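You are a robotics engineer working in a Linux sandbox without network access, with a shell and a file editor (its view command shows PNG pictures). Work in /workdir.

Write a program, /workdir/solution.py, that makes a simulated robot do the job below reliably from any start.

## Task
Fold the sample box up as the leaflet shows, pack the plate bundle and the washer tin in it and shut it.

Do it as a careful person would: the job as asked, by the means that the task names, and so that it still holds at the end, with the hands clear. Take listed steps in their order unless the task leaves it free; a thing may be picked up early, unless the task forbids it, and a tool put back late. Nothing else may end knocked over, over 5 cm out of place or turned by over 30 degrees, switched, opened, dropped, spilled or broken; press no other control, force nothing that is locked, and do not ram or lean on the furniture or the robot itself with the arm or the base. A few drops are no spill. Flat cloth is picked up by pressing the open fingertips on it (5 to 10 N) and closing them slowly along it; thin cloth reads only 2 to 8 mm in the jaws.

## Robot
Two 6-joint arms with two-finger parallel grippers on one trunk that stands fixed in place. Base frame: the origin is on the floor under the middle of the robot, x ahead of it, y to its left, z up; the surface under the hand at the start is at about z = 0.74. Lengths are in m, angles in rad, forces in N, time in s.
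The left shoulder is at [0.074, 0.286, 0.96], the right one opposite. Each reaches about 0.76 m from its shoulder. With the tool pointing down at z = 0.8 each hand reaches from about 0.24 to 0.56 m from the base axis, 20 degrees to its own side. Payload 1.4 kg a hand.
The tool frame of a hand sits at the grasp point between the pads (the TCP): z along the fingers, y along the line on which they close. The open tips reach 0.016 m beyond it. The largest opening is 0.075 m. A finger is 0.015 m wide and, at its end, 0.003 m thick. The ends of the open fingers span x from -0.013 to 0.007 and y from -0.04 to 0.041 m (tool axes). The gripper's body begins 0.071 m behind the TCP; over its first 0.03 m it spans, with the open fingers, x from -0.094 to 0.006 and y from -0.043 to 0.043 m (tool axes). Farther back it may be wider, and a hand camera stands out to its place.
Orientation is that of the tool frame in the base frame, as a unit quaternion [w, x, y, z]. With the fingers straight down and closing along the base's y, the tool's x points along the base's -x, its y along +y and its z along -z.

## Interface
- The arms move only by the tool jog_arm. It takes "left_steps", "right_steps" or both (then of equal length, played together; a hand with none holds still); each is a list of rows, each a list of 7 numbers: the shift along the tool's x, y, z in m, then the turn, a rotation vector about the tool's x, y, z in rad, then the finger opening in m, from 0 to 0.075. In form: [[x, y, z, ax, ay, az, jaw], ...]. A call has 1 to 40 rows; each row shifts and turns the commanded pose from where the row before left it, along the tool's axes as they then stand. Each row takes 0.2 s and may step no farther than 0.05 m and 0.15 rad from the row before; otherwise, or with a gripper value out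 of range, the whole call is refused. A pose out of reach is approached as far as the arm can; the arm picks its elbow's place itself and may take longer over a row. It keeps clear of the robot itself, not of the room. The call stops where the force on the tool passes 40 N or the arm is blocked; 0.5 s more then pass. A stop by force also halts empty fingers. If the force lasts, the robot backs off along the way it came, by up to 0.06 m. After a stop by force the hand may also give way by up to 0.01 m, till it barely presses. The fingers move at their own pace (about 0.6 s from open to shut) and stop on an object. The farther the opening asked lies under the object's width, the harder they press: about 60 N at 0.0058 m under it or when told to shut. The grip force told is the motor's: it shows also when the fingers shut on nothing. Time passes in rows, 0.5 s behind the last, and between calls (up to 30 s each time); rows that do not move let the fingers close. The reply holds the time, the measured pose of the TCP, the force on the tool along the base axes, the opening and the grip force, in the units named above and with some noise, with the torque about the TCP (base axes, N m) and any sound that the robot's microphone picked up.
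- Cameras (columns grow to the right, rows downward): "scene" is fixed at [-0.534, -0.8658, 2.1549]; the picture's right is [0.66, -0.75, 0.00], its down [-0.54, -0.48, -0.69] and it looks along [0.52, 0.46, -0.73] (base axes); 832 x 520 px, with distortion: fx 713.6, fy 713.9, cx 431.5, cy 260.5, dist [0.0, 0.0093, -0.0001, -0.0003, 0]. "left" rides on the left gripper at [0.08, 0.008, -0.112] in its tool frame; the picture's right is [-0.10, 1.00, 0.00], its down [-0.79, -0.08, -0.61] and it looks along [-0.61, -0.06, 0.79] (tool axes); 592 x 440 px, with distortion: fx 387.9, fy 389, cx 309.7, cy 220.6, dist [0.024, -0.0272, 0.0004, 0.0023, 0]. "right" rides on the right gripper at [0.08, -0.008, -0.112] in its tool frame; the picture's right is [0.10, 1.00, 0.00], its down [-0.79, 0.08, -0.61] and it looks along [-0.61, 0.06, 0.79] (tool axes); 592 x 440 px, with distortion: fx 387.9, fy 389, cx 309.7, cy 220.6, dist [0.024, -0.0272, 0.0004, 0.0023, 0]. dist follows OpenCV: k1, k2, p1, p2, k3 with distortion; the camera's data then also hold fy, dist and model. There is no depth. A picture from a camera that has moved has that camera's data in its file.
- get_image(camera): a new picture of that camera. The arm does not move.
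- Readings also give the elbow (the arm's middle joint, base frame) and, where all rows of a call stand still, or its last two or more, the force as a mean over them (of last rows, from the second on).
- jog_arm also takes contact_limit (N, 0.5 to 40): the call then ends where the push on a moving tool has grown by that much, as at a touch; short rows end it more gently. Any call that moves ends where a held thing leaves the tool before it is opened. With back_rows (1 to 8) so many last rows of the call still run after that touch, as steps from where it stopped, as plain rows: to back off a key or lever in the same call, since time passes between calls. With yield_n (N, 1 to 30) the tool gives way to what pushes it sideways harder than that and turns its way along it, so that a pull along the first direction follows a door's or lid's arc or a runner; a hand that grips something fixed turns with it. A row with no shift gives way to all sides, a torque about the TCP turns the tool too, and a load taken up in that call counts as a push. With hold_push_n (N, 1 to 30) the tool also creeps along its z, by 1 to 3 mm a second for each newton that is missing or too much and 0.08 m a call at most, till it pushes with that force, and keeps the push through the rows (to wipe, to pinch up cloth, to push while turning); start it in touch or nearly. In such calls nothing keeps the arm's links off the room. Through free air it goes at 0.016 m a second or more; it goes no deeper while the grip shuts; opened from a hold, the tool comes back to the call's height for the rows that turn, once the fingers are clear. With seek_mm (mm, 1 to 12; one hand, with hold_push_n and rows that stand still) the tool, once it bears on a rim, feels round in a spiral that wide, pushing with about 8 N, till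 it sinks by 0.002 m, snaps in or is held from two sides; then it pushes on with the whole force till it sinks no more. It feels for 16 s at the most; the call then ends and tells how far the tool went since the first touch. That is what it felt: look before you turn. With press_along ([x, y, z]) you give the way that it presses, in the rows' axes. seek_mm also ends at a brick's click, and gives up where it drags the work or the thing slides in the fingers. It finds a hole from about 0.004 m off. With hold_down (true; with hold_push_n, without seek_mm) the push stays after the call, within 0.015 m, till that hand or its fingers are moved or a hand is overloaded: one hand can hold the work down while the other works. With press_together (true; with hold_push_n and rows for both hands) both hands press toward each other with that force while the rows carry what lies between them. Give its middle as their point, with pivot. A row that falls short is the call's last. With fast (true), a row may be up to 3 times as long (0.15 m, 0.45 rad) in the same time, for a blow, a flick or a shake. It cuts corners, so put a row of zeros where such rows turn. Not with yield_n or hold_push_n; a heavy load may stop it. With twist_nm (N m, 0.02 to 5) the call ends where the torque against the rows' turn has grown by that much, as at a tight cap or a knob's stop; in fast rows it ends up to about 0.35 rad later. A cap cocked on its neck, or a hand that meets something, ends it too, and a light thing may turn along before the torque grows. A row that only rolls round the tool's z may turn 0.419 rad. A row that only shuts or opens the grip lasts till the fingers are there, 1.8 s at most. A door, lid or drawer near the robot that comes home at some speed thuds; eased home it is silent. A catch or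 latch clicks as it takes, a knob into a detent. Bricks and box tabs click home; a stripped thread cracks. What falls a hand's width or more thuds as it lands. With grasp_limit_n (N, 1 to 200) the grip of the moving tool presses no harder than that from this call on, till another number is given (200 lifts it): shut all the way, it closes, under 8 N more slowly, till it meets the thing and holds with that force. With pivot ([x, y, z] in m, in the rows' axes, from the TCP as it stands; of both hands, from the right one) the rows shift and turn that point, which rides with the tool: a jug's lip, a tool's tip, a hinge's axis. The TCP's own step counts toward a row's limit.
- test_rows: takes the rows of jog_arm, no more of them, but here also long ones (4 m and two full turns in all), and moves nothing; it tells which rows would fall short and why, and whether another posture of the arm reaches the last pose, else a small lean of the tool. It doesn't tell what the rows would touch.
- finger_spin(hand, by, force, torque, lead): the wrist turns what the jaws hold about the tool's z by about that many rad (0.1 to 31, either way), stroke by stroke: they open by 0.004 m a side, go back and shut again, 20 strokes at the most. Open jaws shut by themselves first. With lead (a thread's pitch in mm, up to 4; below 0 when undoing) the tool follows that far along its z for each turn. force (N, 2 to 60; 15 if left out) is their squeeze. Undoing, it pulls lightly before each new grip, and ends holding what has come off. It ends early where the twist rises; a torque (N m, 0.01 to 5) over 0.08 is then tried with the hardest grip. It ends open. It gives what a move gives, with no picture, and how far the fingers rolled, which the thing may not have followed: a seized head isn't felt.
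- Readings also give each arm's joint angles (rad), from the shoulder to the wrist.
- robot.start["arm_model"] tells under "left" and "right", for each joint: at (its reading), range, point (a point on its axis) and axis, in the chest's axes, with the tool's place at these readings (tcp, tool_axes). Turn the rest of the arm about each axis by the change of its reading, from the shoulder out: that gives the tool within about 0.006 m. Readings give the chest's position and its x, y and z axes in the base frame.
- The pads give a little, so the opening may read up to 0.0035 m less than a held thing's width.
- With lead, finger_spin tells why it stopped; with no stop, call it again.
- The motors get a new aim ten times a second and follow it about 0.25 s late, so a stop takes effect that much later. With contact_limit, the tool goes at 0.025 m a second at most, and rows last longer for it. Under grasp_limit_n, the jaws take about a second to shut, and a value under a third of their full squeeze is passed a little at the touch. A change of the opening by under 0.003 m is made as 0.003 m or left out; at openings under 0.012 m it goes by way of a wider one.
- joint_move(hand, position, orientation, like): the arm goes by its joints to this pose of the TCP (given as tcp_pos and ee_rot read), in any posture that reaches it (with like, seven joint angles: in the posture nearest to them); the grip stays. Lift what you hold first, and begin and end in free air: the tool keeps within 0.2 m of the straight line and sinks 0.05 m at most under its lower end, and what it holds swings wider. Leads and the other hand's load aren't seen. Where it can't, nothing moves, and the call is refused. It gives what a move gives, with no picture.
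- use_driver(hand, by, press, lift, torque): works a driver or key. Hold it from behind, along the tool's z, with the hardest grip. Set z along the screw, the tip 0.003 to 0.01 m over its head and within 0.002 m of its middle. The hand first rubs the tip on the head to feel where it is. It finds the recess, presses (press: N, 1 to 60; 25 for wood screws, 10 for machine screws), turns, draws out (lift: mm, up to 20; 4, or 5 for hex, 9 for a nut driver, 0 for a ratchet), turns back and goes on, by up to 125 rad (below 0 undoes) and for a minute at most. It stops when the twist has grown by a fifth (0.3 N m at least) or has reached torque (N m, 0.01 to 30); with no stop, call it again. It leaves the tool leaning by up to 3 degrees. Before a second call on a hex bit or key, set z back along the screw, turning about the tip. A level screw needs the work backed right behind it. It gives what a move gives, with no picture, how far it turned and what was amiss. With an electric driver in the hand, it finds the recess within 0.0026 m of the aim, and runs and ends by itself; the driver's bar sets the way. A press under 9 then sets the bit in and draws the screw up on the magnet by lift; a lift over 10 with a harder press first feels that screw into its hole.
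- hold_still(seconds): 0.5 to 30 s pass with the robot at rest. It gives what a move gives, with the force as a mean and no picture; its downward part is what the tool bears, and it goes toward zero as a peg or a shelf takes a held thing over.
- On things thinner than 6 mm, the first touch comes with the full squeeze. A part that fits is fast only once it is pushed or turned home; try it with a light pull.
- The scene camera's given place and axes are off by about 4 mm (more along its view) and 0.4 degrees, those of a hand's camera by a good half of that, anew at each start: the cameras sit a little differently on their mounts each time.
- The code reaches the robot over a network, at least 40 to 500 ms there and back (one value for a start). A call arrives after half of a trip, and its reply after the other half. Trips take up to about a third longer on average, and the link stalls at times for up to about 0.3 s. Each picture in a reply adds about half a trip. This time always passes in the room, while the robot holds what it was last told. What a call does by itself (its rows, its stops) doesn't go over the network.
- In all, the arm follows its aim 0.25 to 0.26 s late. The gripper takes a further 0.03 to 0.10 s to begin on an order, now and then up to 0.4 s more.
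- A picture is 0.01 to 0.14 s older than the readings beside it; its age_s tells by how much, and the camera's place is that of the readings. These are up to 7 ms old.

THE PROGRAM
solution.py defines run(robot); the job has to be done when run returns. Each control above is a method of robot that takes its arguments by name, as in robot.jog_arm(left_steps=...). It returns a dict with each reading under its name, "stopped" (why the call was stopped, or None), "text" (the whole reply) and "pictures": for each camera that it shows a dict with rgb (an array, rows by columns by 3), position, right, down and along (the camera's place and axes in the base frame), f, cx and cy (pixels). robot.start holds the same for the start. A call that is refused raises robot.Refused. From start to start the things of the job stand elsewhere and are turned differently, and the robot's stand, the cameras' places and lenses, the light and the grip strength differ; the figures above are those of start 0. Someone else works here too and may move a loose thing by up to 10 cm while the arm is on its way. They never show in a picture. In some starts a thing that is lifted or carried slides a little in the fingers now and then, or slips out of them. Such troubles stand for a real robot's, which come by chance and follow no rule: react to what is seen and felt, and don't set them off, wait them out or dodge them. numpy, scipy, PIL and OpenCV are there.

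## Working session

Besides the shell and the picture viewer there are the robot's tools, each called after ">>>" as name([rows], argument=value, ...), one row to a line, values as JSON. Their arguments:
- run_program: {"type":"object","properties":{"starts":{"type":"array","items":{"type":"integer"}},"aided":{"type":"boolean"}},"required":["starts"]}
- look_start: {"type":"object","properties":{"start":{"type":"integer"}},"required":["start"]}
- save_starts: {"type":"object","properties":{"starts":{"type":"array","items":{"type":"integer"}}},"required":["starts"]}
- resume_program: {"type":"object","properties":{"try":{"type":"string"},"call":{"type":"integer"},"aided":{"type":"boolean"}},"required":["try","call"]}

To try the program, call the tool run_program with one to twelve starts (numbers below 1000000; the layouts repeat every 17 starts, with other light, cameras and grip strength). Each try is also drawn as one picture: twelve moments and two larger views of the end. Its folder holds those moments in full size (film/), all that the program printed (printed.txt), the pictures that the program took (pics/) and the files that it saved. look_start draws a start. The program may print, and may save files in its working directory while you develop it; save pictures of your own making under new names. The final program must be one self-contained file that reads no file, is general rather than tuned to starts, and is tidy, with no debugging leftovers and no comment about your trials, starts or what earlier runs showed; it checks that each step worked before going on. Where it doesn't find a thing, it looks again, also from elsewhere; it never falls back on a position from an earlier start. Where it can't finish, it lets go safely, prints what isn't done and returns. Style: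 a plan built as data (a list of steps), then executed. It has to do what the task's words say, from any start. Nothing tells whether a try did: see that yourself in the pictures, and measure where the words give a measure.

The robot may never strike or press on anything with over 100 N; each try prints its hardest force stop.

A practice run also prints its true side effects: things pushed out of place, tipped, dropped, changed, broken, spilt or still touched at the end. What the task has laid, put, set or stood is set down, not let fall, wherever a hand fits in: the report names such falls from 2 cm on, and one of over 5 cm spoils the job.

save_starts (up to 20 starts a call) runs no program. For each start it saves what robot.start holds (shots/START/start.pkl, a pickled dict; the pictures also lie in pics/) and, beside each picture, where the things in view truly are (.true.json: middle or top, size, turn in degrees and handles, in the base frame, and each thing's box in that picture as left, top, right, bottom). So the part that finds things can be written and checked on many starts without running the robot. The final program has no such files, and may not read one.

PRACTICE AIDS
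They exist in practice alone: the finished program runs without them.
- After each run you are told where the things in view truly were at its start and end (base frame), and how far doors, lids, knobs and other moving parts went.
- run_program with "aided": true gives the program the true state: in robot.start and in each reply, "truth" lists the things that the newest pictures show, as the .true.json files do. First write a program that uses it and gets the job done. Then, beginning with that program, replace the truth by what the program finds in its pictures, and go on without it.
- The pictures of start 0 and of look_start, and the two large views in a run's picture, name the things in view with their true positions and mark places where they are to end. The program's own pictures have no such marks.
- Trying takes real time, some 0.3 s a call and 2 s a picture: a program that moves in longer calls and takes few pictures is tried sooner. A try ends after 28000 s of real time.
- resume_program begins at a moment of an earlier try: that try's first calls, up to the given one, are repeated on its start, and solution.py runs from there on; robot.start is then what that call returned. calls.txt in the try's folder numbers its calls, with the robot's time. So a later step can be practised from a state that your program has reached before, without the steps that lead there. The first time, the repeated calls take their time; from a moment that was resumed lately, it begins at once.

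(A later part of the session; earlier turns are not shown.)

```bash
cd /workdir/dev; cat ops.py; cat xp.py; cat off.py
```

```text
def shifted(aims, d): return [a._replace(pose=pose(p=d) @ a.pose) for a in aims]

def touch_down(rig, h, aims, rest):
    """Sets the fingers down; returns the further aims, moved to the height that was felt."""
    rig.move({h: aims}); dz = rig.miss(h)[2]; print('  down %s %.1f' % (h[0], dz * 1000))
    return shifted(rest, np.clip(dz, -0.004, 0.004) * Z)

def let_go(rig, o, H):
    rig.move({o: [H[2], H[0]]})

def where(rig, h, label=''):
    B = inv(rig.belief.box()); a = rig.aim[h]
    print('  %.0fs' % rig.reading['time'], label, h[0], 'aim', apply(B @ a.pose, a.at) * 1000, 'miss', B[:3, :3] @ rig.miss(h) * 1000, 'F', B[:3, :3] @ rig.reading[h + '_contact_force'], 'w %.1f' % (rig.reading[h + '_grip_width'] * 1000), 'lag %.0fmm %.0fdeg' % tuple(np.linalg.norm(as_vector(inv(rig.sent[h]) @ read_pose(rig.reading, h)).reshape(2, 3), axis=1) * [1000, 57.3]))

def drag(pl, goal, spots={'left': (0, -0.06), 'right': (0, 0.22)}, N=9):
    rig = pl.rig; M = inv(rig.belief.box()) @ rig.belief.box(np.array(goal)); st = {}
    for h, p in spots.items():
        p = np.r_[p, CARD]; d = apply(M, p) - p; d = d * 1.15 + 0.003 * unit(d); t = rotvec(M[:3, :3])
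        keys = landing(Key(p, 0.05, -N * Z))
        keys += [Key(p + d * s, 0.05, -N * Z + 0.55 * N * unit(d) * f, tilt=t * s, step=0.008) for s, f in ((0, 1), (1, 1), (1, 0))] + [Key(p + d + z * Z, 0.05, tilt=t) for z in (0.004, 0.07)]
        st[h] = Stroke(keys, *stances(X, LEANS, np.arange(0, 3.1, 0.3)), ('base',))
    cost, R = pl.choose(st); A = {h: pl.aims(R[h], st[h].keys) for h in st}; print('drag cost %.2f' % cost)
    for h in A: pl.travel(h, A[h][0])
    rig.move({h: A[h][1:4] for h in A}); rig.move({h: A[h][4:] for h in A}); sync(pl, ('scene',), 'dragged'); print('  left', (np.array(goal) - rig.belief.x[:3]) * [1000, 1000, 57.3])

def take_places(pl, h, o, A, H):
    rig = pl.rig
    try: pl.travel(h, A[0]); pl.travel(o, H[0])
    except Failure:
        try: print('  other first'); pl.travel(o, H[0]); pl.travel(h, A[0])
        except Failure: print('  via park'); pl.travel(o, PARK[o]); pl.travel(h, A[0]); pl.travel(o, H[0])
    rig.move({o: H[1:]}); where(rig, o, 'hold')

def pry(pl, options):
    rig = pl.rig; print('--- pry')
    h, o, st, A, H = pair(pl, options); take_places(pl, h, o, A, H)
    A = touch_down(rig, h, A[1:4], A); rig.move({h: A[4:5]}); where(rig, h, 'edge')
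    rig.move({h: A[5:9]}); where(rig, h, 'up'); peek(rig)
    rig.move({h: A[9:]}); let_go(rig, o, H); sync(pl, (h, o, 'scene'), 'free')

def peek(rig, cam='scene'): print('   #%d' % (rig.robot.n + 1), {short(k): v['now'] for k, v in things(rig.robot.get_image(camera=cam)).items() if abs(v.get('now', 0)) > 1.5 and k.startswith('sample')})

def hoist(pl, name, grips):
    rig = pl.rig; print('--- hoist', name)
    h, o, st, A, H = pair(pl, [(h, *hoist_strokes(pl, name, *g)) for h in SIDE for g in grips]); take_places(pl, h, o, A, H)
    rig.move({h: A[1:5]}); where(rig, h, 'grip %.1f' % rig.reading[h + '_finger_force'])
    rig.move({h: A[5:8]}); where(rig, h, 'up'); peek(rig)
    rig.move({h: A[8:]}); let_go(rig, o, H); sync(pl, (h, o, 'scene'), 'free')

def fold_panel(pl, h, name, along, end, spots, hold=2, probe=()):
    rig = pl.rig; print('---', name); st = panel_stroke(pl, name, along, end, min(pl.angles[name], 15))
    h, o, st, A, H = pair(pl, [(h, st, hold_stroke(np.array([x, y, CARD]), on=on, angles={name: end})) for x, y, on in spots]); take_places(pl, h, o, A, H)
    A = touch_down(rig, h, A[1:4], A); i = 4
    for j in [4 + k for k in probe] + [len(A) - 1]:
        rig.move({h: A[i:j + 1]}); where(rig, h); sync(pl, (h,), 'want %.0f' % st.keys[j].angles[name]); i = j + 1
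    rig.robot.hold_still(seconds=hold)
    back = [a._replace(force=NONE) for a in A[-2:-4:-1]]
    rig.move({h: back + [back[-1]._replace(pose=up(back[-1].pose, 0.06))]}); let_go(rig, o, H); sync(pl, (h, 'scene'), 'free')

def fold_ear(pl, h, name, spot, on, hold=2):
    rig = pl.rig; print('---', name)
    h, o, st, A, H = pair(pl, [(h, ear_stroke(pl, name), hold_stroke(np.array(spot), 12, on))]); take_places(pl, h, o, A, H)
    rig.move({h: A[1:5]}); where(rig, h); peek(rig, h); rig.move({h: A[5:-2]}); rig.robot.hold_still(seconds=hold); where(rig, h); peek(rig, h)
    rig.move({h: A[-2:]}); let_go(rig, o, H); sync(pl, (h, 'scene'), 'free')

def unpinch(rig, o):
    a = rig.aim[o]._replace(force=NONE); rig.move({o: [a]}); rig.grip(o, 0.04); a = a._replace(jaw=0.04); rig.move({o: [a._replace(pose=up(a.pose, 0.065))]})

def roll_front(pl, h='left'):
    rig = pl.rig; print('--- roll')
    h, o, st, A, H = pair(pl, [(h, front_stroke(pl, way), upright_stroke(pl, 'left side', 0.045, 10)) for way in (1, -1)]); take_places(pl, h, o, A, H)
    A = touch_down(rig, h, A[1:4], A); rig.move({h: A[4:11]}); pk(rig, h, 'up'); rig.move({h: A[11:14]}); pk(rig, h, 'over'); save(rig)
    unpinch(rig, o); sync(pl, (h,))
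    side = upright_stroke(pl, 'right side', -0.045, 12); cost, R = pl.choose({o: side}); print('cost', cost); H = pl.aims(R[o], side.keys)
    pl.travel(o, H[0]); rig.move({o: H[1:]}); pk(rig, h, 'held'); save(rig)
    for a in A[14:]: rig.move({h: [a]}); pk(rig, h, '')
    save(rig); rig.grip(h, 0.0, 8, grasp_limit_n=12); pk(rig, h, 'light')
    a = A[-1]; T = pose(p=rig.tips(h) - apply(a.pose, END)) @ a.pose; T = up(T, TABLE + 0.058 - apply(T, HEEL)[2])
    for F in (3, 10, 17, 24): rig.move({h: [Aim(T, 0.0, -F * Z, HEEL, 0.005)]}); pk(rig, h, 'press')
    save(rig); rig.move({h: [Aim(T, 0.0, NONE, HEEL)]}); rig.grip(h, 0.03, 5); pk(rig, h, 'open'); save(rig)
def nudge(pl, h, name, along):
    rig = pl.rig; st = upright_stroke(pl, name, along, 0); cost, R = pl.choose({h: st}); A = pl.aims(R[h], st.keys); print('nudge cost %.2f' % cost)
    pl.travel(h, A[0]); rig.move({h: A[1:]}); where(rig, h); peek(rig, h); rig.move({h: [A[2], A[1], A[0]]}); sync(pl, (h, 'scene'))

def pk(rig, h, label):
    t = things(rig.robot.get_image(camera=h)); B = inv(rig.belief.box()); a = rig.aim[h]
    print('#%d' % rig.robot.n, label, apply(B, rig.tips(h, a.at)) * 1000, 'F', B[:3, :3] @ rig.reading[h + '_contact_force'], 'w%.0f' % (1000 * rig.reading[h + '_grip_width']), [t.get(tname(n), {}).get('now') for n in WATCH], 'grip %.0f' % rig.reading[h + '_finger_force'])
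WATCH = ['front wall', 'wall top', 'inner wall', 'left side', 'right side']
def pq(rig, h, label=''):
    B = inv(rig.belief.box()); t = things(rig.robot.get_image(camera='scene')); t.update(things(rig.robot.get_image(camera=h)))
    print('#%d' % rig.robot.n, label, apply(B, rig.tips(h)) * 1000, 'miss', B[:3, :3] @ rig.miss(h) * 1000, 'F', B[:3, :3] @ rig.reading[h + '_contact_force'], [t.get(tname(n), {}).get('now') for n in WATCH], t.get('sample box', {}).get('tilt'))


import pickle, os, time
np.set_printoptions(precision=1, suppress=True, linewidth=200)
class Counter:
    def __init__(s, r, n=0): s.r, s.n, s.start, s.Refused = r, n, r.start, r.Refused
    def __getattr__(s, k):
        f = getattr(s.r, k)
        def g(**kw):
            s.n += 1; r = f(**kw)
            if r.get('stopped'): print('  !! #%d' % s.n, r['stopped'][:70])
            for l in r['text'].split('\n'):
                if any(w in l.lower() for w in ('sound', 'click', 'thud', 'hear', 'crack')): print('  ** #%d' % s.n, l[:120])
            return r
        return g
def save(rig):
    d = {k: v for k, v in rig.__dict__.items() if k not in ('robot', 'belief', 'reading')}
    d['aim'] = {h: tuple(a) for h, a in d['aim'].items()}
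    pickle.dump((d, rig.belief.__dict__, rig.robot.n), open('state%03d.pkl' % rig.robot.n, 'wb')); print('== saved call', rig.robot.n)
def restore(robot, path):
    d, b, n = pickle.load(open(path, 'rb'))
    rig = Rig.__new__(Rig); rig.__dict__.update(d); rig.belief = Belief.__new__(Belief); rig.belief.__dict__.update(b)
    rig.aim = {h: Aim(*a) for h, a in rig.aim.items()}; rig.aim = {h: a if np.size(a.at) == 3 else a._replace(at=END + a.at * Y) for h, a in rig.aim.items()}
    rig.__dict__.setdefault('jaw', {h: a.jaw for h, a in rig.aim.items()}); rig.__dict__.setdefault('slips', 0)
    rig.robot = Counter(robot, n); rig.reading = robot.start
    return rig
def things(r):
    t = r.get('truth') or []
    return {x['name']: x for x in (t['things'] if isinstance(t, dict) else t)}
def short(n): return ''.join(w[0] for w in n.split()[2:]) if n.count(' ') > 2 else n[11:]
def tell(rig, cam='scene', label=''):
    r = rig.robot.get_image(camera=cam); t = things(r); x = t.get('sample box')
    print('  #%d' % rig.robot.n, label, {short(n): v['now'] for n, v in t.items() if abs(v.get('now', 0)) > 0.5 and n.startswith('sample')}, x and (x['centre'], x['yaw'], x['tilt']))
    return r
def show(rig, *hands):
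    B = rig.belief.box()
    for h in hands:
        print('  %.0fs' % rig.reading['time'], h[0], 'tips', apply(inv(B), rig.tips(h)) * 1000, 'aim', apply(inv(B) @ rig.aim[h].pose, END) * 1000, 'F', B[:3, :3].T @ rig.reading[h + '_contact_force'], 'w %.1f' % (rig.reading[h + '_grip_width'] * 1000), 'lag %.0fmm %.0fdeg' % tuple(np.linalg.norm(as_vector(inv(rig.sent[h]) @ read_pose(rig.reading, h)).reshape(2, 3), axis=1) * [1000, 57.3]))
def look_flat(rig, h):
    cam = rig.robot.get_image(camera=h)['pictures'][h]; b = rig.belief
    if rig.reading[h + '_grip_width'] > 0.07 and np.abs(rig.aim[h].force).max() == 0: learn_finger_ends(b, h, cam, rig.reading[h + '_grip_width'])
    q = b.posture(cam, h); b.move_on(h, q); V = b.view(h, q)
    f = fit_flat(cam, V, b.view_spread(h, q), free_mask(cam, inv(b.mount[h]), rig.reading[h + '_grip_width']))
    if f is None: print('  look failed'); return
    tipc = apply(inv(b.mount[h]), TIP * Z)
    print('  look', h[0], f['n'], f['of'], '%.2f' % f['rms'], (apply(inv(f['T']), tipc) - apply(inv(V), tipc)) * 1000)
    b.learn_view(h, q, f['T'], f['H'])
def at(rig, x, y, z): return apply(rig.belief.box(), np.array([x, y, z]) / 1000)
def along(rig, x, y, z): return rig.belief.box()[:3, :3] @ np.array([x, y, z], float)
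PARK = {h: Aim(tips_at(frame(-Z, -X - 0.6 * SIDE[h] * Y), np.array([0.28, 0.50 * SIDE[h], 0.98])), 0.075) for h in SIDE}
def begin(robot, views=5):
    rig = Rig(Counter(robot)); x = things(robot.start)['sample box']
    rig.belief.place(*x['centre'][:2], np.radians(x['yaw']), 0.002, 0.01)
    rig.settle()
    rig.move({h: [PARK[h]._replace(step=0.04)] for h in SIDE}); show(rig, *SIDE)
    rng = np.random.default_rng(1); B = rig.belief.box()
    for h in SIDE:
        n = 0
        while n < views:
            R = frame(np.array([rng.uniform(-.5, .5), rng.uniform(-.8, .8), -1]), rot(Z * rng.uniform(-2.2, 2.2)) @ -X)
            aim = at(rig, rng.uniform(-40, 40), rng.uniform(-100, 250), 0)
            T = pose(R); view = R @ unit([-0.45, 0, 0.9]); hgt = rng.uniform(0.22, 0.32)
            if view[2] > -0.7: continue
            T[:3, 3] = aim + view * hgt / view[2] - R @ [0.08, 0, -0.112]
            q, m = ik(h, T); Bl = arm_balls(h, np.linspace(rig.q[h], q, 12), 0.075)
            if m < 0.15 or trunk_gap(Bl).min() < 0.02 or (Bl[..., 2] - Bl[..., 3]).min() < 0.79 or (Bl[..., 0] + Bl[..., 3] - (Bl[..., 2] - 0.74) * 0.5).max() > B[0, 3] + 0.15: continue
            n += 1; rig.swing(h, [rig.belief.joints(h, T)[0]], Aim(T, 0.075)); look_flat(rig, h)
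        rig.swing(h, [rig.belief.joints(h, PARK[h].pose)[0]], PARK[h])
    rig.offset = rig.belief.x[:3] - truth_pose(rig, things(tell(rig))); rig.angles = {}; save(rig); return rig
def best(rig, h, Ts, jaw, others=None, cost=0):
    q, m = rig.belief.joints(h, Ts); Bl = arm_balls(h, q, jaw)
    s = np.minimum(m / 0.3, trunk_gap(Bl) / 0.03)
    if others is not None: s = np.minimum(s, ball_gap(Bl, others) / 0.04)
    s = np.minimum(s, 1) - cost; k = s.argmax(); print('  best', h, k, 'margin %.2f' % m[k], 'score %.2f' % s[k], q[k]); return Ts[k]
def leans(rig, amax=0.8):
    out = []; c = []
    for a in np.arange(0, amax, 0.1):
        for d in np.arange(0, 6.28, 0.4):
            for r in np.arange(0, 6.28, 0.3):
                out.append(rot(a * np.array([np.cos(d), np.sin(d), 0])) @ frame(-Z, np.array([np.cos(r), np.sin(r), 0]))); c.append(a)
    return np.array(out), np.array(c)
def up(T, d): return pose(p=d * Z) @ T

def tname(n): return 'sample box' if n == 'base' else 'sample box ' + n.replace('wing', 'lid wing').replace('flap', 'lid flap')
def truth_angles(t): return {n: t[tname(n)]['now'] for n in CREASES if tname(n) in t}
def truth_pose(rig, t, angles={}):
    P = panel_poses({**angles, **truth_angles(t)}); A = []; W = []
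    for n, p in PANELS.items():
        if tname(n) in t:
            A.append(apply(P[p.parent], p.hinge)[:2] if p.parent else [0, 0]); W.append(t[tname(n)].get('pivot', t[tname(n)]['centre'])[:2])
    A = np.array(A) @ [1, 1j]; W = np.array(W) @ [1, 1j]
    r = ((W - W.mean()) * (A - A.mean()).conj()).sum(); r /= abs(r); c = W.mean() - r * A.mean()
    return np.array([c.real, c.imag, rig.belief.x[2] + (np.angle(r) - rig.belief.x[2] + np.pi) % (2 * np.pi) - np.pi])
def sync(pl, cams=('scene',), label=''):
    rig = pl.rig; t = {}
    for c in cams: t.update(things(rig.robot.get_image(camera=c)))
    pl.angles.update(truth_angles(t)); x = truth_pose(rig, t, pl.angles) + rig.offset; d = x - rig.belief.x[:3]; rig.belief.x[:3] = x
    rig.angles = pl.angles
    print('  #%d' % rig.robot.n, label, {''.join(w[0] for w in n.split()) if ' ' in n else n: v for n, v in truth_angles(t).items() if abs(v) > 1.5}, 'moved', d * [1000, 1000, 57.3], 'tilt', t.get('sample box', {}).get('tilt'))
def planner(rig, wall=0.64):
    pl = Planner(rig); pl.angles.update(rig.angles)
    R = rot(0.44 * Y); pl.obstacles['leaflet'] = pose(R, np.array([wall, 0, TABLE]) + R @ [0.05, 0, 0.15]), np.array([0.05, 0.4, 0.15])
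    return pl
def wrench(rig, h, point):
    q = rig.joints(h); F = chain(h, q); tau = rig.load(h) - STIFFNESS * rig.lag[h]
    J = np.array([np.r_[np.cross(f[:3, :3] @ a, point - f[:3, 3]), f[:3, :3] @ a] for f, a in zip(F, AXES)])
    w = np.linalg.solve(J, tau); R = rig.belief.box()[:3, :3]
    return R.T @ w[:3], R.T @ w[3:]
def tipshow(rig, h, out, label=''):
    B = inv(rig.belief.box()); T = B @ rig.tool(h); w = rig.reading[h + '_grip_width']; s = np.sign(T[:3, 1] @ out); A = B @ rig.aim[h].pose
    print('  %.0fs' % rig.reading['time'], label, 'tip', apply(T, END + s * w / 2 * Y) * 1000, 'aim', apply(A, END + s * rig.aim[h].jaw / 2 * Y) * 1000, 'F', B[:3, :3] @ rig.reading[h + '_contact_force'], 'cant %.2f' % (-T[:3, 2] @ out), 'lag %.0fmm %.0fdeg' % tuple(np.linalg.norm(as_vector(inv(rig.sent[h]) @ read_pose(rig.reading, h)).reshape(2, 3), axis=1) * [1000, 57.3]))
import sys
src=''.join(open('/workdir/dev/%s.py'%f).read() for f in 'kin body calib flat tips rig card plan xp fold ops'.split()); exec(src)
class R0: start=pickle.load(open('/workdir/shots/11/start.pkl','rb')); Refused=Exception
def load(p, wall=0.66):
    rig=restore(R0,'/workdir/runs/'+p); return planner(rig,wall)
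def why(pl, hand, st, n=3, box=None):
    box = pl.belief.box() if box is None else box
    found, costs, shapes = pl.rate(hand, st, box)
    for S, c in list(zip(found, costs))[:n]:
        q, m = pl.belief.joints(hand, np.stack([key_pose(box, S, k) for k in st.keys]))
        B = [arm_balls(hand, q[i][None], k.jaw) for i, k in enumerate(st.keys)]
        print(hand, 'cost %.1f' % c, 'z', S[:, 2], 'x', S[:, 0]); print('  margin', (m * 100).round().astype(int)); print('  room  ', np.array([pl.room_gap(b)[0] for b in B]).__mul__(1000).round().astype(int)); print('  box   ', np.array([pl.box_gap(b, k.angles, st.touches)[0] for b, k in zip(B, st.keys)]).__mul__(1000).round().astype(int))
```

```bash
cd /workdir/dev; cat kin.py body.py calib.py
```

```text
import re
from collections import namedtuple

import cv2
import numpy as np
from scipy.ndimage import map_coordinates
from scipy.spatial.transform import Rotation

X, Y, Z = np.eye(3)
TABLE = 0.74


# ---------------------------------------------------------------- poses

def unit(v):
    v = np.asarray(v, float)
    return v / (np.linalg.norm(v, axis=-1, keepdims=True) + 1e-12)


def rot(v):
    """Rotation matrices of rotation vectors."""
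    v = np.asarray(v, float)
    a = np.linalg.norm(v, axis=-1)[..., None, None] + 1e-12
    K = np.zeros(v.shape[:-1] + (3, 3))
    K[..., 2, 1], K[..., 0, 2], K[..., 1, 0] = v[..., 0], v[..., 1], v[..., 2]
    K = (K - np.swapaxes(K, -1, -2)) / a
    return np.eye(3) + np.sin(a) * K + (1 - np.cos(a)) * K @ K


def rotvec(R):
    return Rotation.from_matrix(R).as_rotvec()


def pose(R=np.eye(3), p=np.zeros(3)):
    R, p = np.asarray(R, float), np.asarray(p, float)
    T = np.zeros(np.broadcast_shapes(R.shape[:-2], p.shape[:-1]) + (4, 4))
    T[..., :3, :3], T[..., :3, 3], T[..., 3, 3] = R, p, 1
    return T


def inv(T):
    R = np.swapaxes(T[..., :3, :3], -1, -2)
    return pose(R, -(R @ T[..., :3, 3:])[..., 0])


def apply(T, P):
    """Points P (n x 3, or one) carried by the pose or poses T."""
    P = np.asarray(P, float)
    out = np.atleast_2d(P) @ np.swapaxes(T[..., :3, :3], -1, -2) + T[..., None, :3, 3]
    return out[..., 0, :] if P.ndim == 1 else out


def twist(v, centre):
    """A shift v[:3] with a turn v[3:] about a centre."""
    R = rot(v[..., 3:])
    return pose(R, centre - R @ centre + v[..., :3])


def frame(z, x_hint):
    z = unit(z)
    x = unit(x_hint - z * (x_hint * z).sum(-1, keepdims=True))
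    return np.stack([x, np.cross(z, x), z], -1)


# ---------------------------------------------------------------- the arms' kinematics

SIDE = {'left': 1.0, 'right': -1.0}
OTHER = {'left': 'right', 'right': 'left'}
LIMITS = np.array([[-2.58, 2.58], [-1.536, 2.059], [0.035, 3.054], [-1.536, 1.536], [-1.536, 1.536], [-2.059, 2.059]])
STIFFNESS = np.array([80., 80., 80., 10., 10., 10.])
FLEX = np.array([0.0008, 0.0008, 0.0008, 0.011, 0.011, 0.011])
DEAD_BAND = np.array([0.002, 0.007, 0.005, 0.005, 0.004, 0.003])
AXES = np.array([Z, Y, Y, Y, Z, X])
LINKS = np.array([[0.02, 0, 0], [0, 0, 0.264], [0.245, 0, 0.06], [0.074, 0, 0], [0, 0, 0]])
FLANGE = pose([[0, 0, 1], [0, 1, 0], [-1, 0, 0]], [0.1663, 0, -0.044])
TIP = 0.016
END = np.array([0.0025, 0, TIP])
HEEL = np.array([-0.094, 0, -0.071])


def shoulder(hand):
    return np.array([0.06, 0.3 * SIDE[hand], 0.96])


def joints_of(hand, reading):
    q, s = reading[hand + '_joint angles'], SIDE[hand]
    return np.array([-s * q[0], q[1], q[3], q[4], s * (q[5] - np.pi / 2), -s * q[6]])


def chain(hand, q):
    """The frames of the six joints and of the tool."""
    q = np.asarray(q) - [0, 0, np.pi / 2, 0, 0, 0]
    frames = [pose(rot(q[..., :1] * Z), shoulder(hand))]
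    for j in range(1, 6):
        frames.append(frames[-1] @ pose(rot(q[..., j:j + 1] * AXES[j]), LINKS[j - 1]))
    return frames + [frames[-1] @ FLANGE]


def fk(hand, q):
    return chain(hand, q)[-1]


def ik(hand, T):
    """Joint angles for tool poses, and the margin to the nearest limit (below 0: out of reach)."""
    F = T @ inv(FLANGE)
    W = F[..., :3, 3] - shoulder(hand)
    yaw = np.arctan2(W[..., 1], W[..., 0])
    M = rot(-yaw[..., None] * Z) @ F[..., :3, :3]
    pitch = (np.arctan2(-M[..., 2, 0], M[..., 0, 0]) + 1) % (2 * np.pi) - 1
    r = np.hypot(W[..., 0], W[..., 1]) - 0.02 - 0.074 * np.cos(pitch)
    h = W[..., 2] + 0.074 * np.sin(pitch)
    a, b, d = 0.264, np.hypot(0.245, 0.06), np.hypot(r, h)
    bend = np.arccos(np.clip((d * d - a * a - b * b) / (2 * a * b), -1, 1))
    lift = np.arctan2(r, h) - np.arctan2(b * np.sin(bend), a + b * np.cos(bend))
    elbow = bend + np.arctan2(0.06, 0.245)
    q = np.stack([yaw, lift, elbow, pitch - lift - elbow + np.pi / 2, np.arcsin(np.clip(M[..., 1, 0], -1, 1)),
                  np.arctan2(-M[..., 1, 2], M[..., 1, 1])], -1)
    return q, np.minimum(np.minimum(q - LIMITS[:, 0], LIMITS[:, 1] - q).min(-1), (a + b - d) * 10)


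def torques(frames, point, force):
    """The joint torques with which a point of the hand exerts a force."""
    return np.stack([(np.cross(F[..., :3, :3] @ a, point - F[..., :3, 3]) * force).sum(-1) for F, a in zip(frames, AXES)], -1)


def weight_torques(frames):
    total = 0
    for link, mass, centre in ((1, 1.5, [0, 0, 0.13]), (2, 1.0, [0.12, 0, 0.055]), (3, 0.5, [0.06, 0, 0.05]), (6, 1.0, [-0.04, 0, -0.12])):
        total = total + torques(frames, apply(frames[link], centre), 9.81 * mass * Z) * (np.arange(6) <= link)
    return total


# ---------------------------------------------------------------- the robot's shape, as balls (x, y, z, radius)

def row_of_balls(a, b, r0, r1, n):
    return np.linspace(np.r_[a, r0], np.r_[b, r1], n)


UPPER_ARM = row_of_balls([0, 0, 0.09], [0, 0, 0.264], 0.042, 0.042, 5)
FOREARM = np.vstack([row_of_balls([0, 0, 0.01], [0.05, 0, 0.06], 0.045, 0.04, 3),
                     row_of_balls([0.09, 0, 0.06], [0.245, 0, 0.06], 0.033, 0.038, 6)])
WRIST = np.array([[0.025, 0, 0.04, 0.035], [0.074, 0, 0.055, 0.036], [0.074, 0, 0.075, 0.036]])
PALM = np.vstack([row_of_balls([-0.044, 0, -0.185], [-0.044, 0, -0.115], 0.034, 0.034, 4),
                  row_of_balls([0.005, 0, -0.124], [0.065, 0, -0.122], 0.009, 0.009, 5), [[0.088, 0, -0.122, 0.018]]]
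                 + [row_of_balls([-0.082, y, -0.085], [-0.006, y, -0.085], 0.016, 0.016, 4) for y in (-0.03, 0, 0.03)])
FINGER = np.vstack([row_of_balls([0.003, 0.002, 0.013], [0.0, 0.008, -0.064], 0.003, 0.009, 9),
                    row_of_balls([-0.004, 0.002, 0.013], [-0.036, 0.005, -0.032], 0.003, 0.006, 7),
                    row_of_balls([-0.048, 0.007, -0.046], [-0.086, 0.008, -0.062], 0.007, 0.009, 4), [[-0.025, 0.007, -0.055, 0.01]]])


def placed(T, balls):
    P = apply(T, balls[:, :3])
    return np.concatenate([P, np.broadcast_to(balls[:, 3:], P.shape[:-1] + (1,))], -1)


def hand_balls(jaw):
    finger = FINGER + [0, jaw / 2, 0, 0]
    return np.vstack([finger, finger * [1, -1, 1, 1], PALM])


def arm_balls(hand, q, jaw):
    F = chain(hand, q)
    return np.concatenate([placed(F[6], hand_balls(jaw)), placed(F[3], WRIST), placed(F[2], FOREARM), placed(F[1], UPPER_ARM)], -2)


def ball_gap(A, B):
    """The least distance between two sets of balls."""
    a, b = A[..., :3], B[..., :3]
    d = (a * a).sum(-1)[..., None] + (b * b).sum(-1)[..., None, :] - 2 * a @ np.swapaxes(b, -1, -2)
    return (np.sqrt(np.maximum(d, 0)) - A[..., 3:] - B[..., None, :, 3]).min((-1, -2))


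def block_gaps(balls, T, half):
    """The distance of each ball from a block with this pose and these half sizes."""
    d = np.abs((balls[..., :3] - T[:3, 3]) @ T[:3, :3]) - half
    return np.linalg.norm(np.maximum(d, 0), axis=-1) + np.minimum(d.max(-1), 0) - balls[..., 3]


def trunk_gap(balls):
    shelf = block_gaps(balls, pose(p=[0, 0, 0.865]), [0.16, 0.45, 0.028]).min(-1)
    mast = (np.hypot(balls[..., 0] + 0.02, balls[..., 1]) - np.where(balls[..., 2] < 0.86, 0.13, 0.06) - balls[..., 3]).min(-1)
    return np.minimum(shelf, mast)


# ---------------------------------------------------------------- what is known about arms, cameras and the box's place

def read_pose(reading, hand):
    w, x, y, z = reading[hand + '_ee_rot']
    return pose(Rotation.from_quat([x, y, z, w]).as_matrix(), reading[hand + '_tcp_pos'])


def camera_pose(picture):
    return pose(frame(picture['along'], np.asarray(picture['right'])), picture['position'])


def small(v):
    return pose(rot(v[..., 3:]), v[..., :3])


def as_vector(T):
    return np.concatenate([T[..., :3, 3], rotvec(T[..., :3, :3])], -1)


class Belief:
    """A Kalman filter over the box's place, the scene camera's error and each arm's errors:
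    stand, joint zeros, flex under load, camera mount, and a rest that holds only near the last look."""

    ARM = np.r_[[0.002] * 3, [0.005] * 3, [0.035] * 6, FLEX * [0, 1, 1, 0.4, 0.4, 0], [0.002] * 3, [0.004] * 3,
                [0.0011] * 3, [0.0035] * 3]
    AT = {'left': 9, 'right': 39}

    def __init__(self, start):
        self.x = np.zeros(69)
        self.P = np.diag(np.r_[0.1, 0.1, 0.3, 0.004, 0.004, 0.007, [0.007] * 3, self.ARM, self.ARM] ** 2)
        self.looked = {h: ik(h, read_pose(start, h))[0] for h in SIDE}
        self.mount = {h: inv(read_pose(start, h)) @ camera_pose(start['pictures'][h]) for h in SIDE}
        self.scene = camera_pose(start['pictures']['scene'])

    def nearness(self, hand, q):
        return np.exp(-np.linalg.norm((q - self.looked[hand]) * [1, 1, 1, 0.7, 0.7, 0.3], axis=-1) / 0.8)

    def box(self, x=None):
        x = self.x if x is None else x
        return pose(rot(x[..., 2:3] * Z), x[..., :1] * X + x[..., 1:2] * Y + TABLE * Z)

    def tool(self, hand, q, x=None):
        """Where the tool truly is when the joints read q."""
        p = (self.x if x is None else x)[..., self.AT[hand]:]
        T = fk(hand, q + p[..., 6:12] - (FLEX + p[..., 12:18]) * weight_torques(chain(hand, q)))
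        return twist(p[..., :6], shoulder(hand)) @ T @ small(p[..., 24:30] * self.nearness(hand, q)[..., None])

    def joints(self, hand, T):
        """The readings at which the tool truly has the pose T, and their margin to the limits."""
        aim = T
        for _ in range(3):
            q = ik(hand, aim)[0]
            aim = aim @ inv(self.tool(hand, q)) @ T
        return ik(hand, aim)

    def camera(self, name, q=None, x=None):
        x = self.x if x is None else x
        if name == 'scene':
            return self.scene @ small(x[..., 3:9])
        return self.tool(name, q, x) @ self.mount[name] @ small(x[..., self.AT[name] + 18:self.AT[name] + 24])

    def posture(self, picture, hand):
        return ik(hand, camera_pose(picture) @ inv(self.mount[hand]))[0]

    def move_on(self, hand, q):
        """Lets the local rest fade for a look from a new posture."""
        k, near = slice(self.AT[hand] + 24, self.AT[hand] + 30), min(self.nearness(hand, q), 0.97)
        self.x[k] *= near
        self.P[k] *= near
        self.P[:, k] *= near
        self.P[k, k] += np.diag((1 - near ** 2) * self.ARM[24:] ** 2)
        self.looked[hand] = q

    def loosen(self, shift, turn):
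        """The box may have moved."""
        self.P[:3, :3] += np.diag([shift, shift, turn]) ** 2

    def place(self, x, y, yaw, shift=0.01, turn=0.04):
        self.x[:3], self.P[:3], self.P[:, :3] = (x, y, yaw), 0, 0
        self.loosen(shift, turn)

    def view(self, name, q, x=None):
        """The box's pose in a camera's frame."""
        return inv(self.camera(name, q, x)) @ self.box(x)

    def slope(self, function, x):
        values = function(np.vstack([x, x + 1e-6 * np.eye(len(x))]))
        return values[0], (values[1:] - values[0]).T / 1e-6

    def view_spread(self, name, q):
        seen = inv(self.view(name, q))
        J = self.slope(lambda x: as_vector(seen @ self.view(name, q, x)), self.x)[1]
        return J @ self.P @ J.T

    def learn(self, function, information):
        """Takes in that function(state) is zero, with this inverse covariance."""
        x = self.x
        for _ in range(3):
            miss, J = self.slope(function, x)
            gain = self.P @ J.T @ information @ np.linalg.inv(np.eye(len(miss)) + J @ self.P @ J.T @ information)
            x = self.x - gain @ (miss + J @ (self.x - x))
        self.x, P = x, self.P - gain @ J @ self.P
        self.P = (P + P.T) / 2

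    def learn_view(self, name, q, seen, information):
        self.learn(lambda x: as_vector(inv(seen) @ self.view(name, q, x)), information)
```

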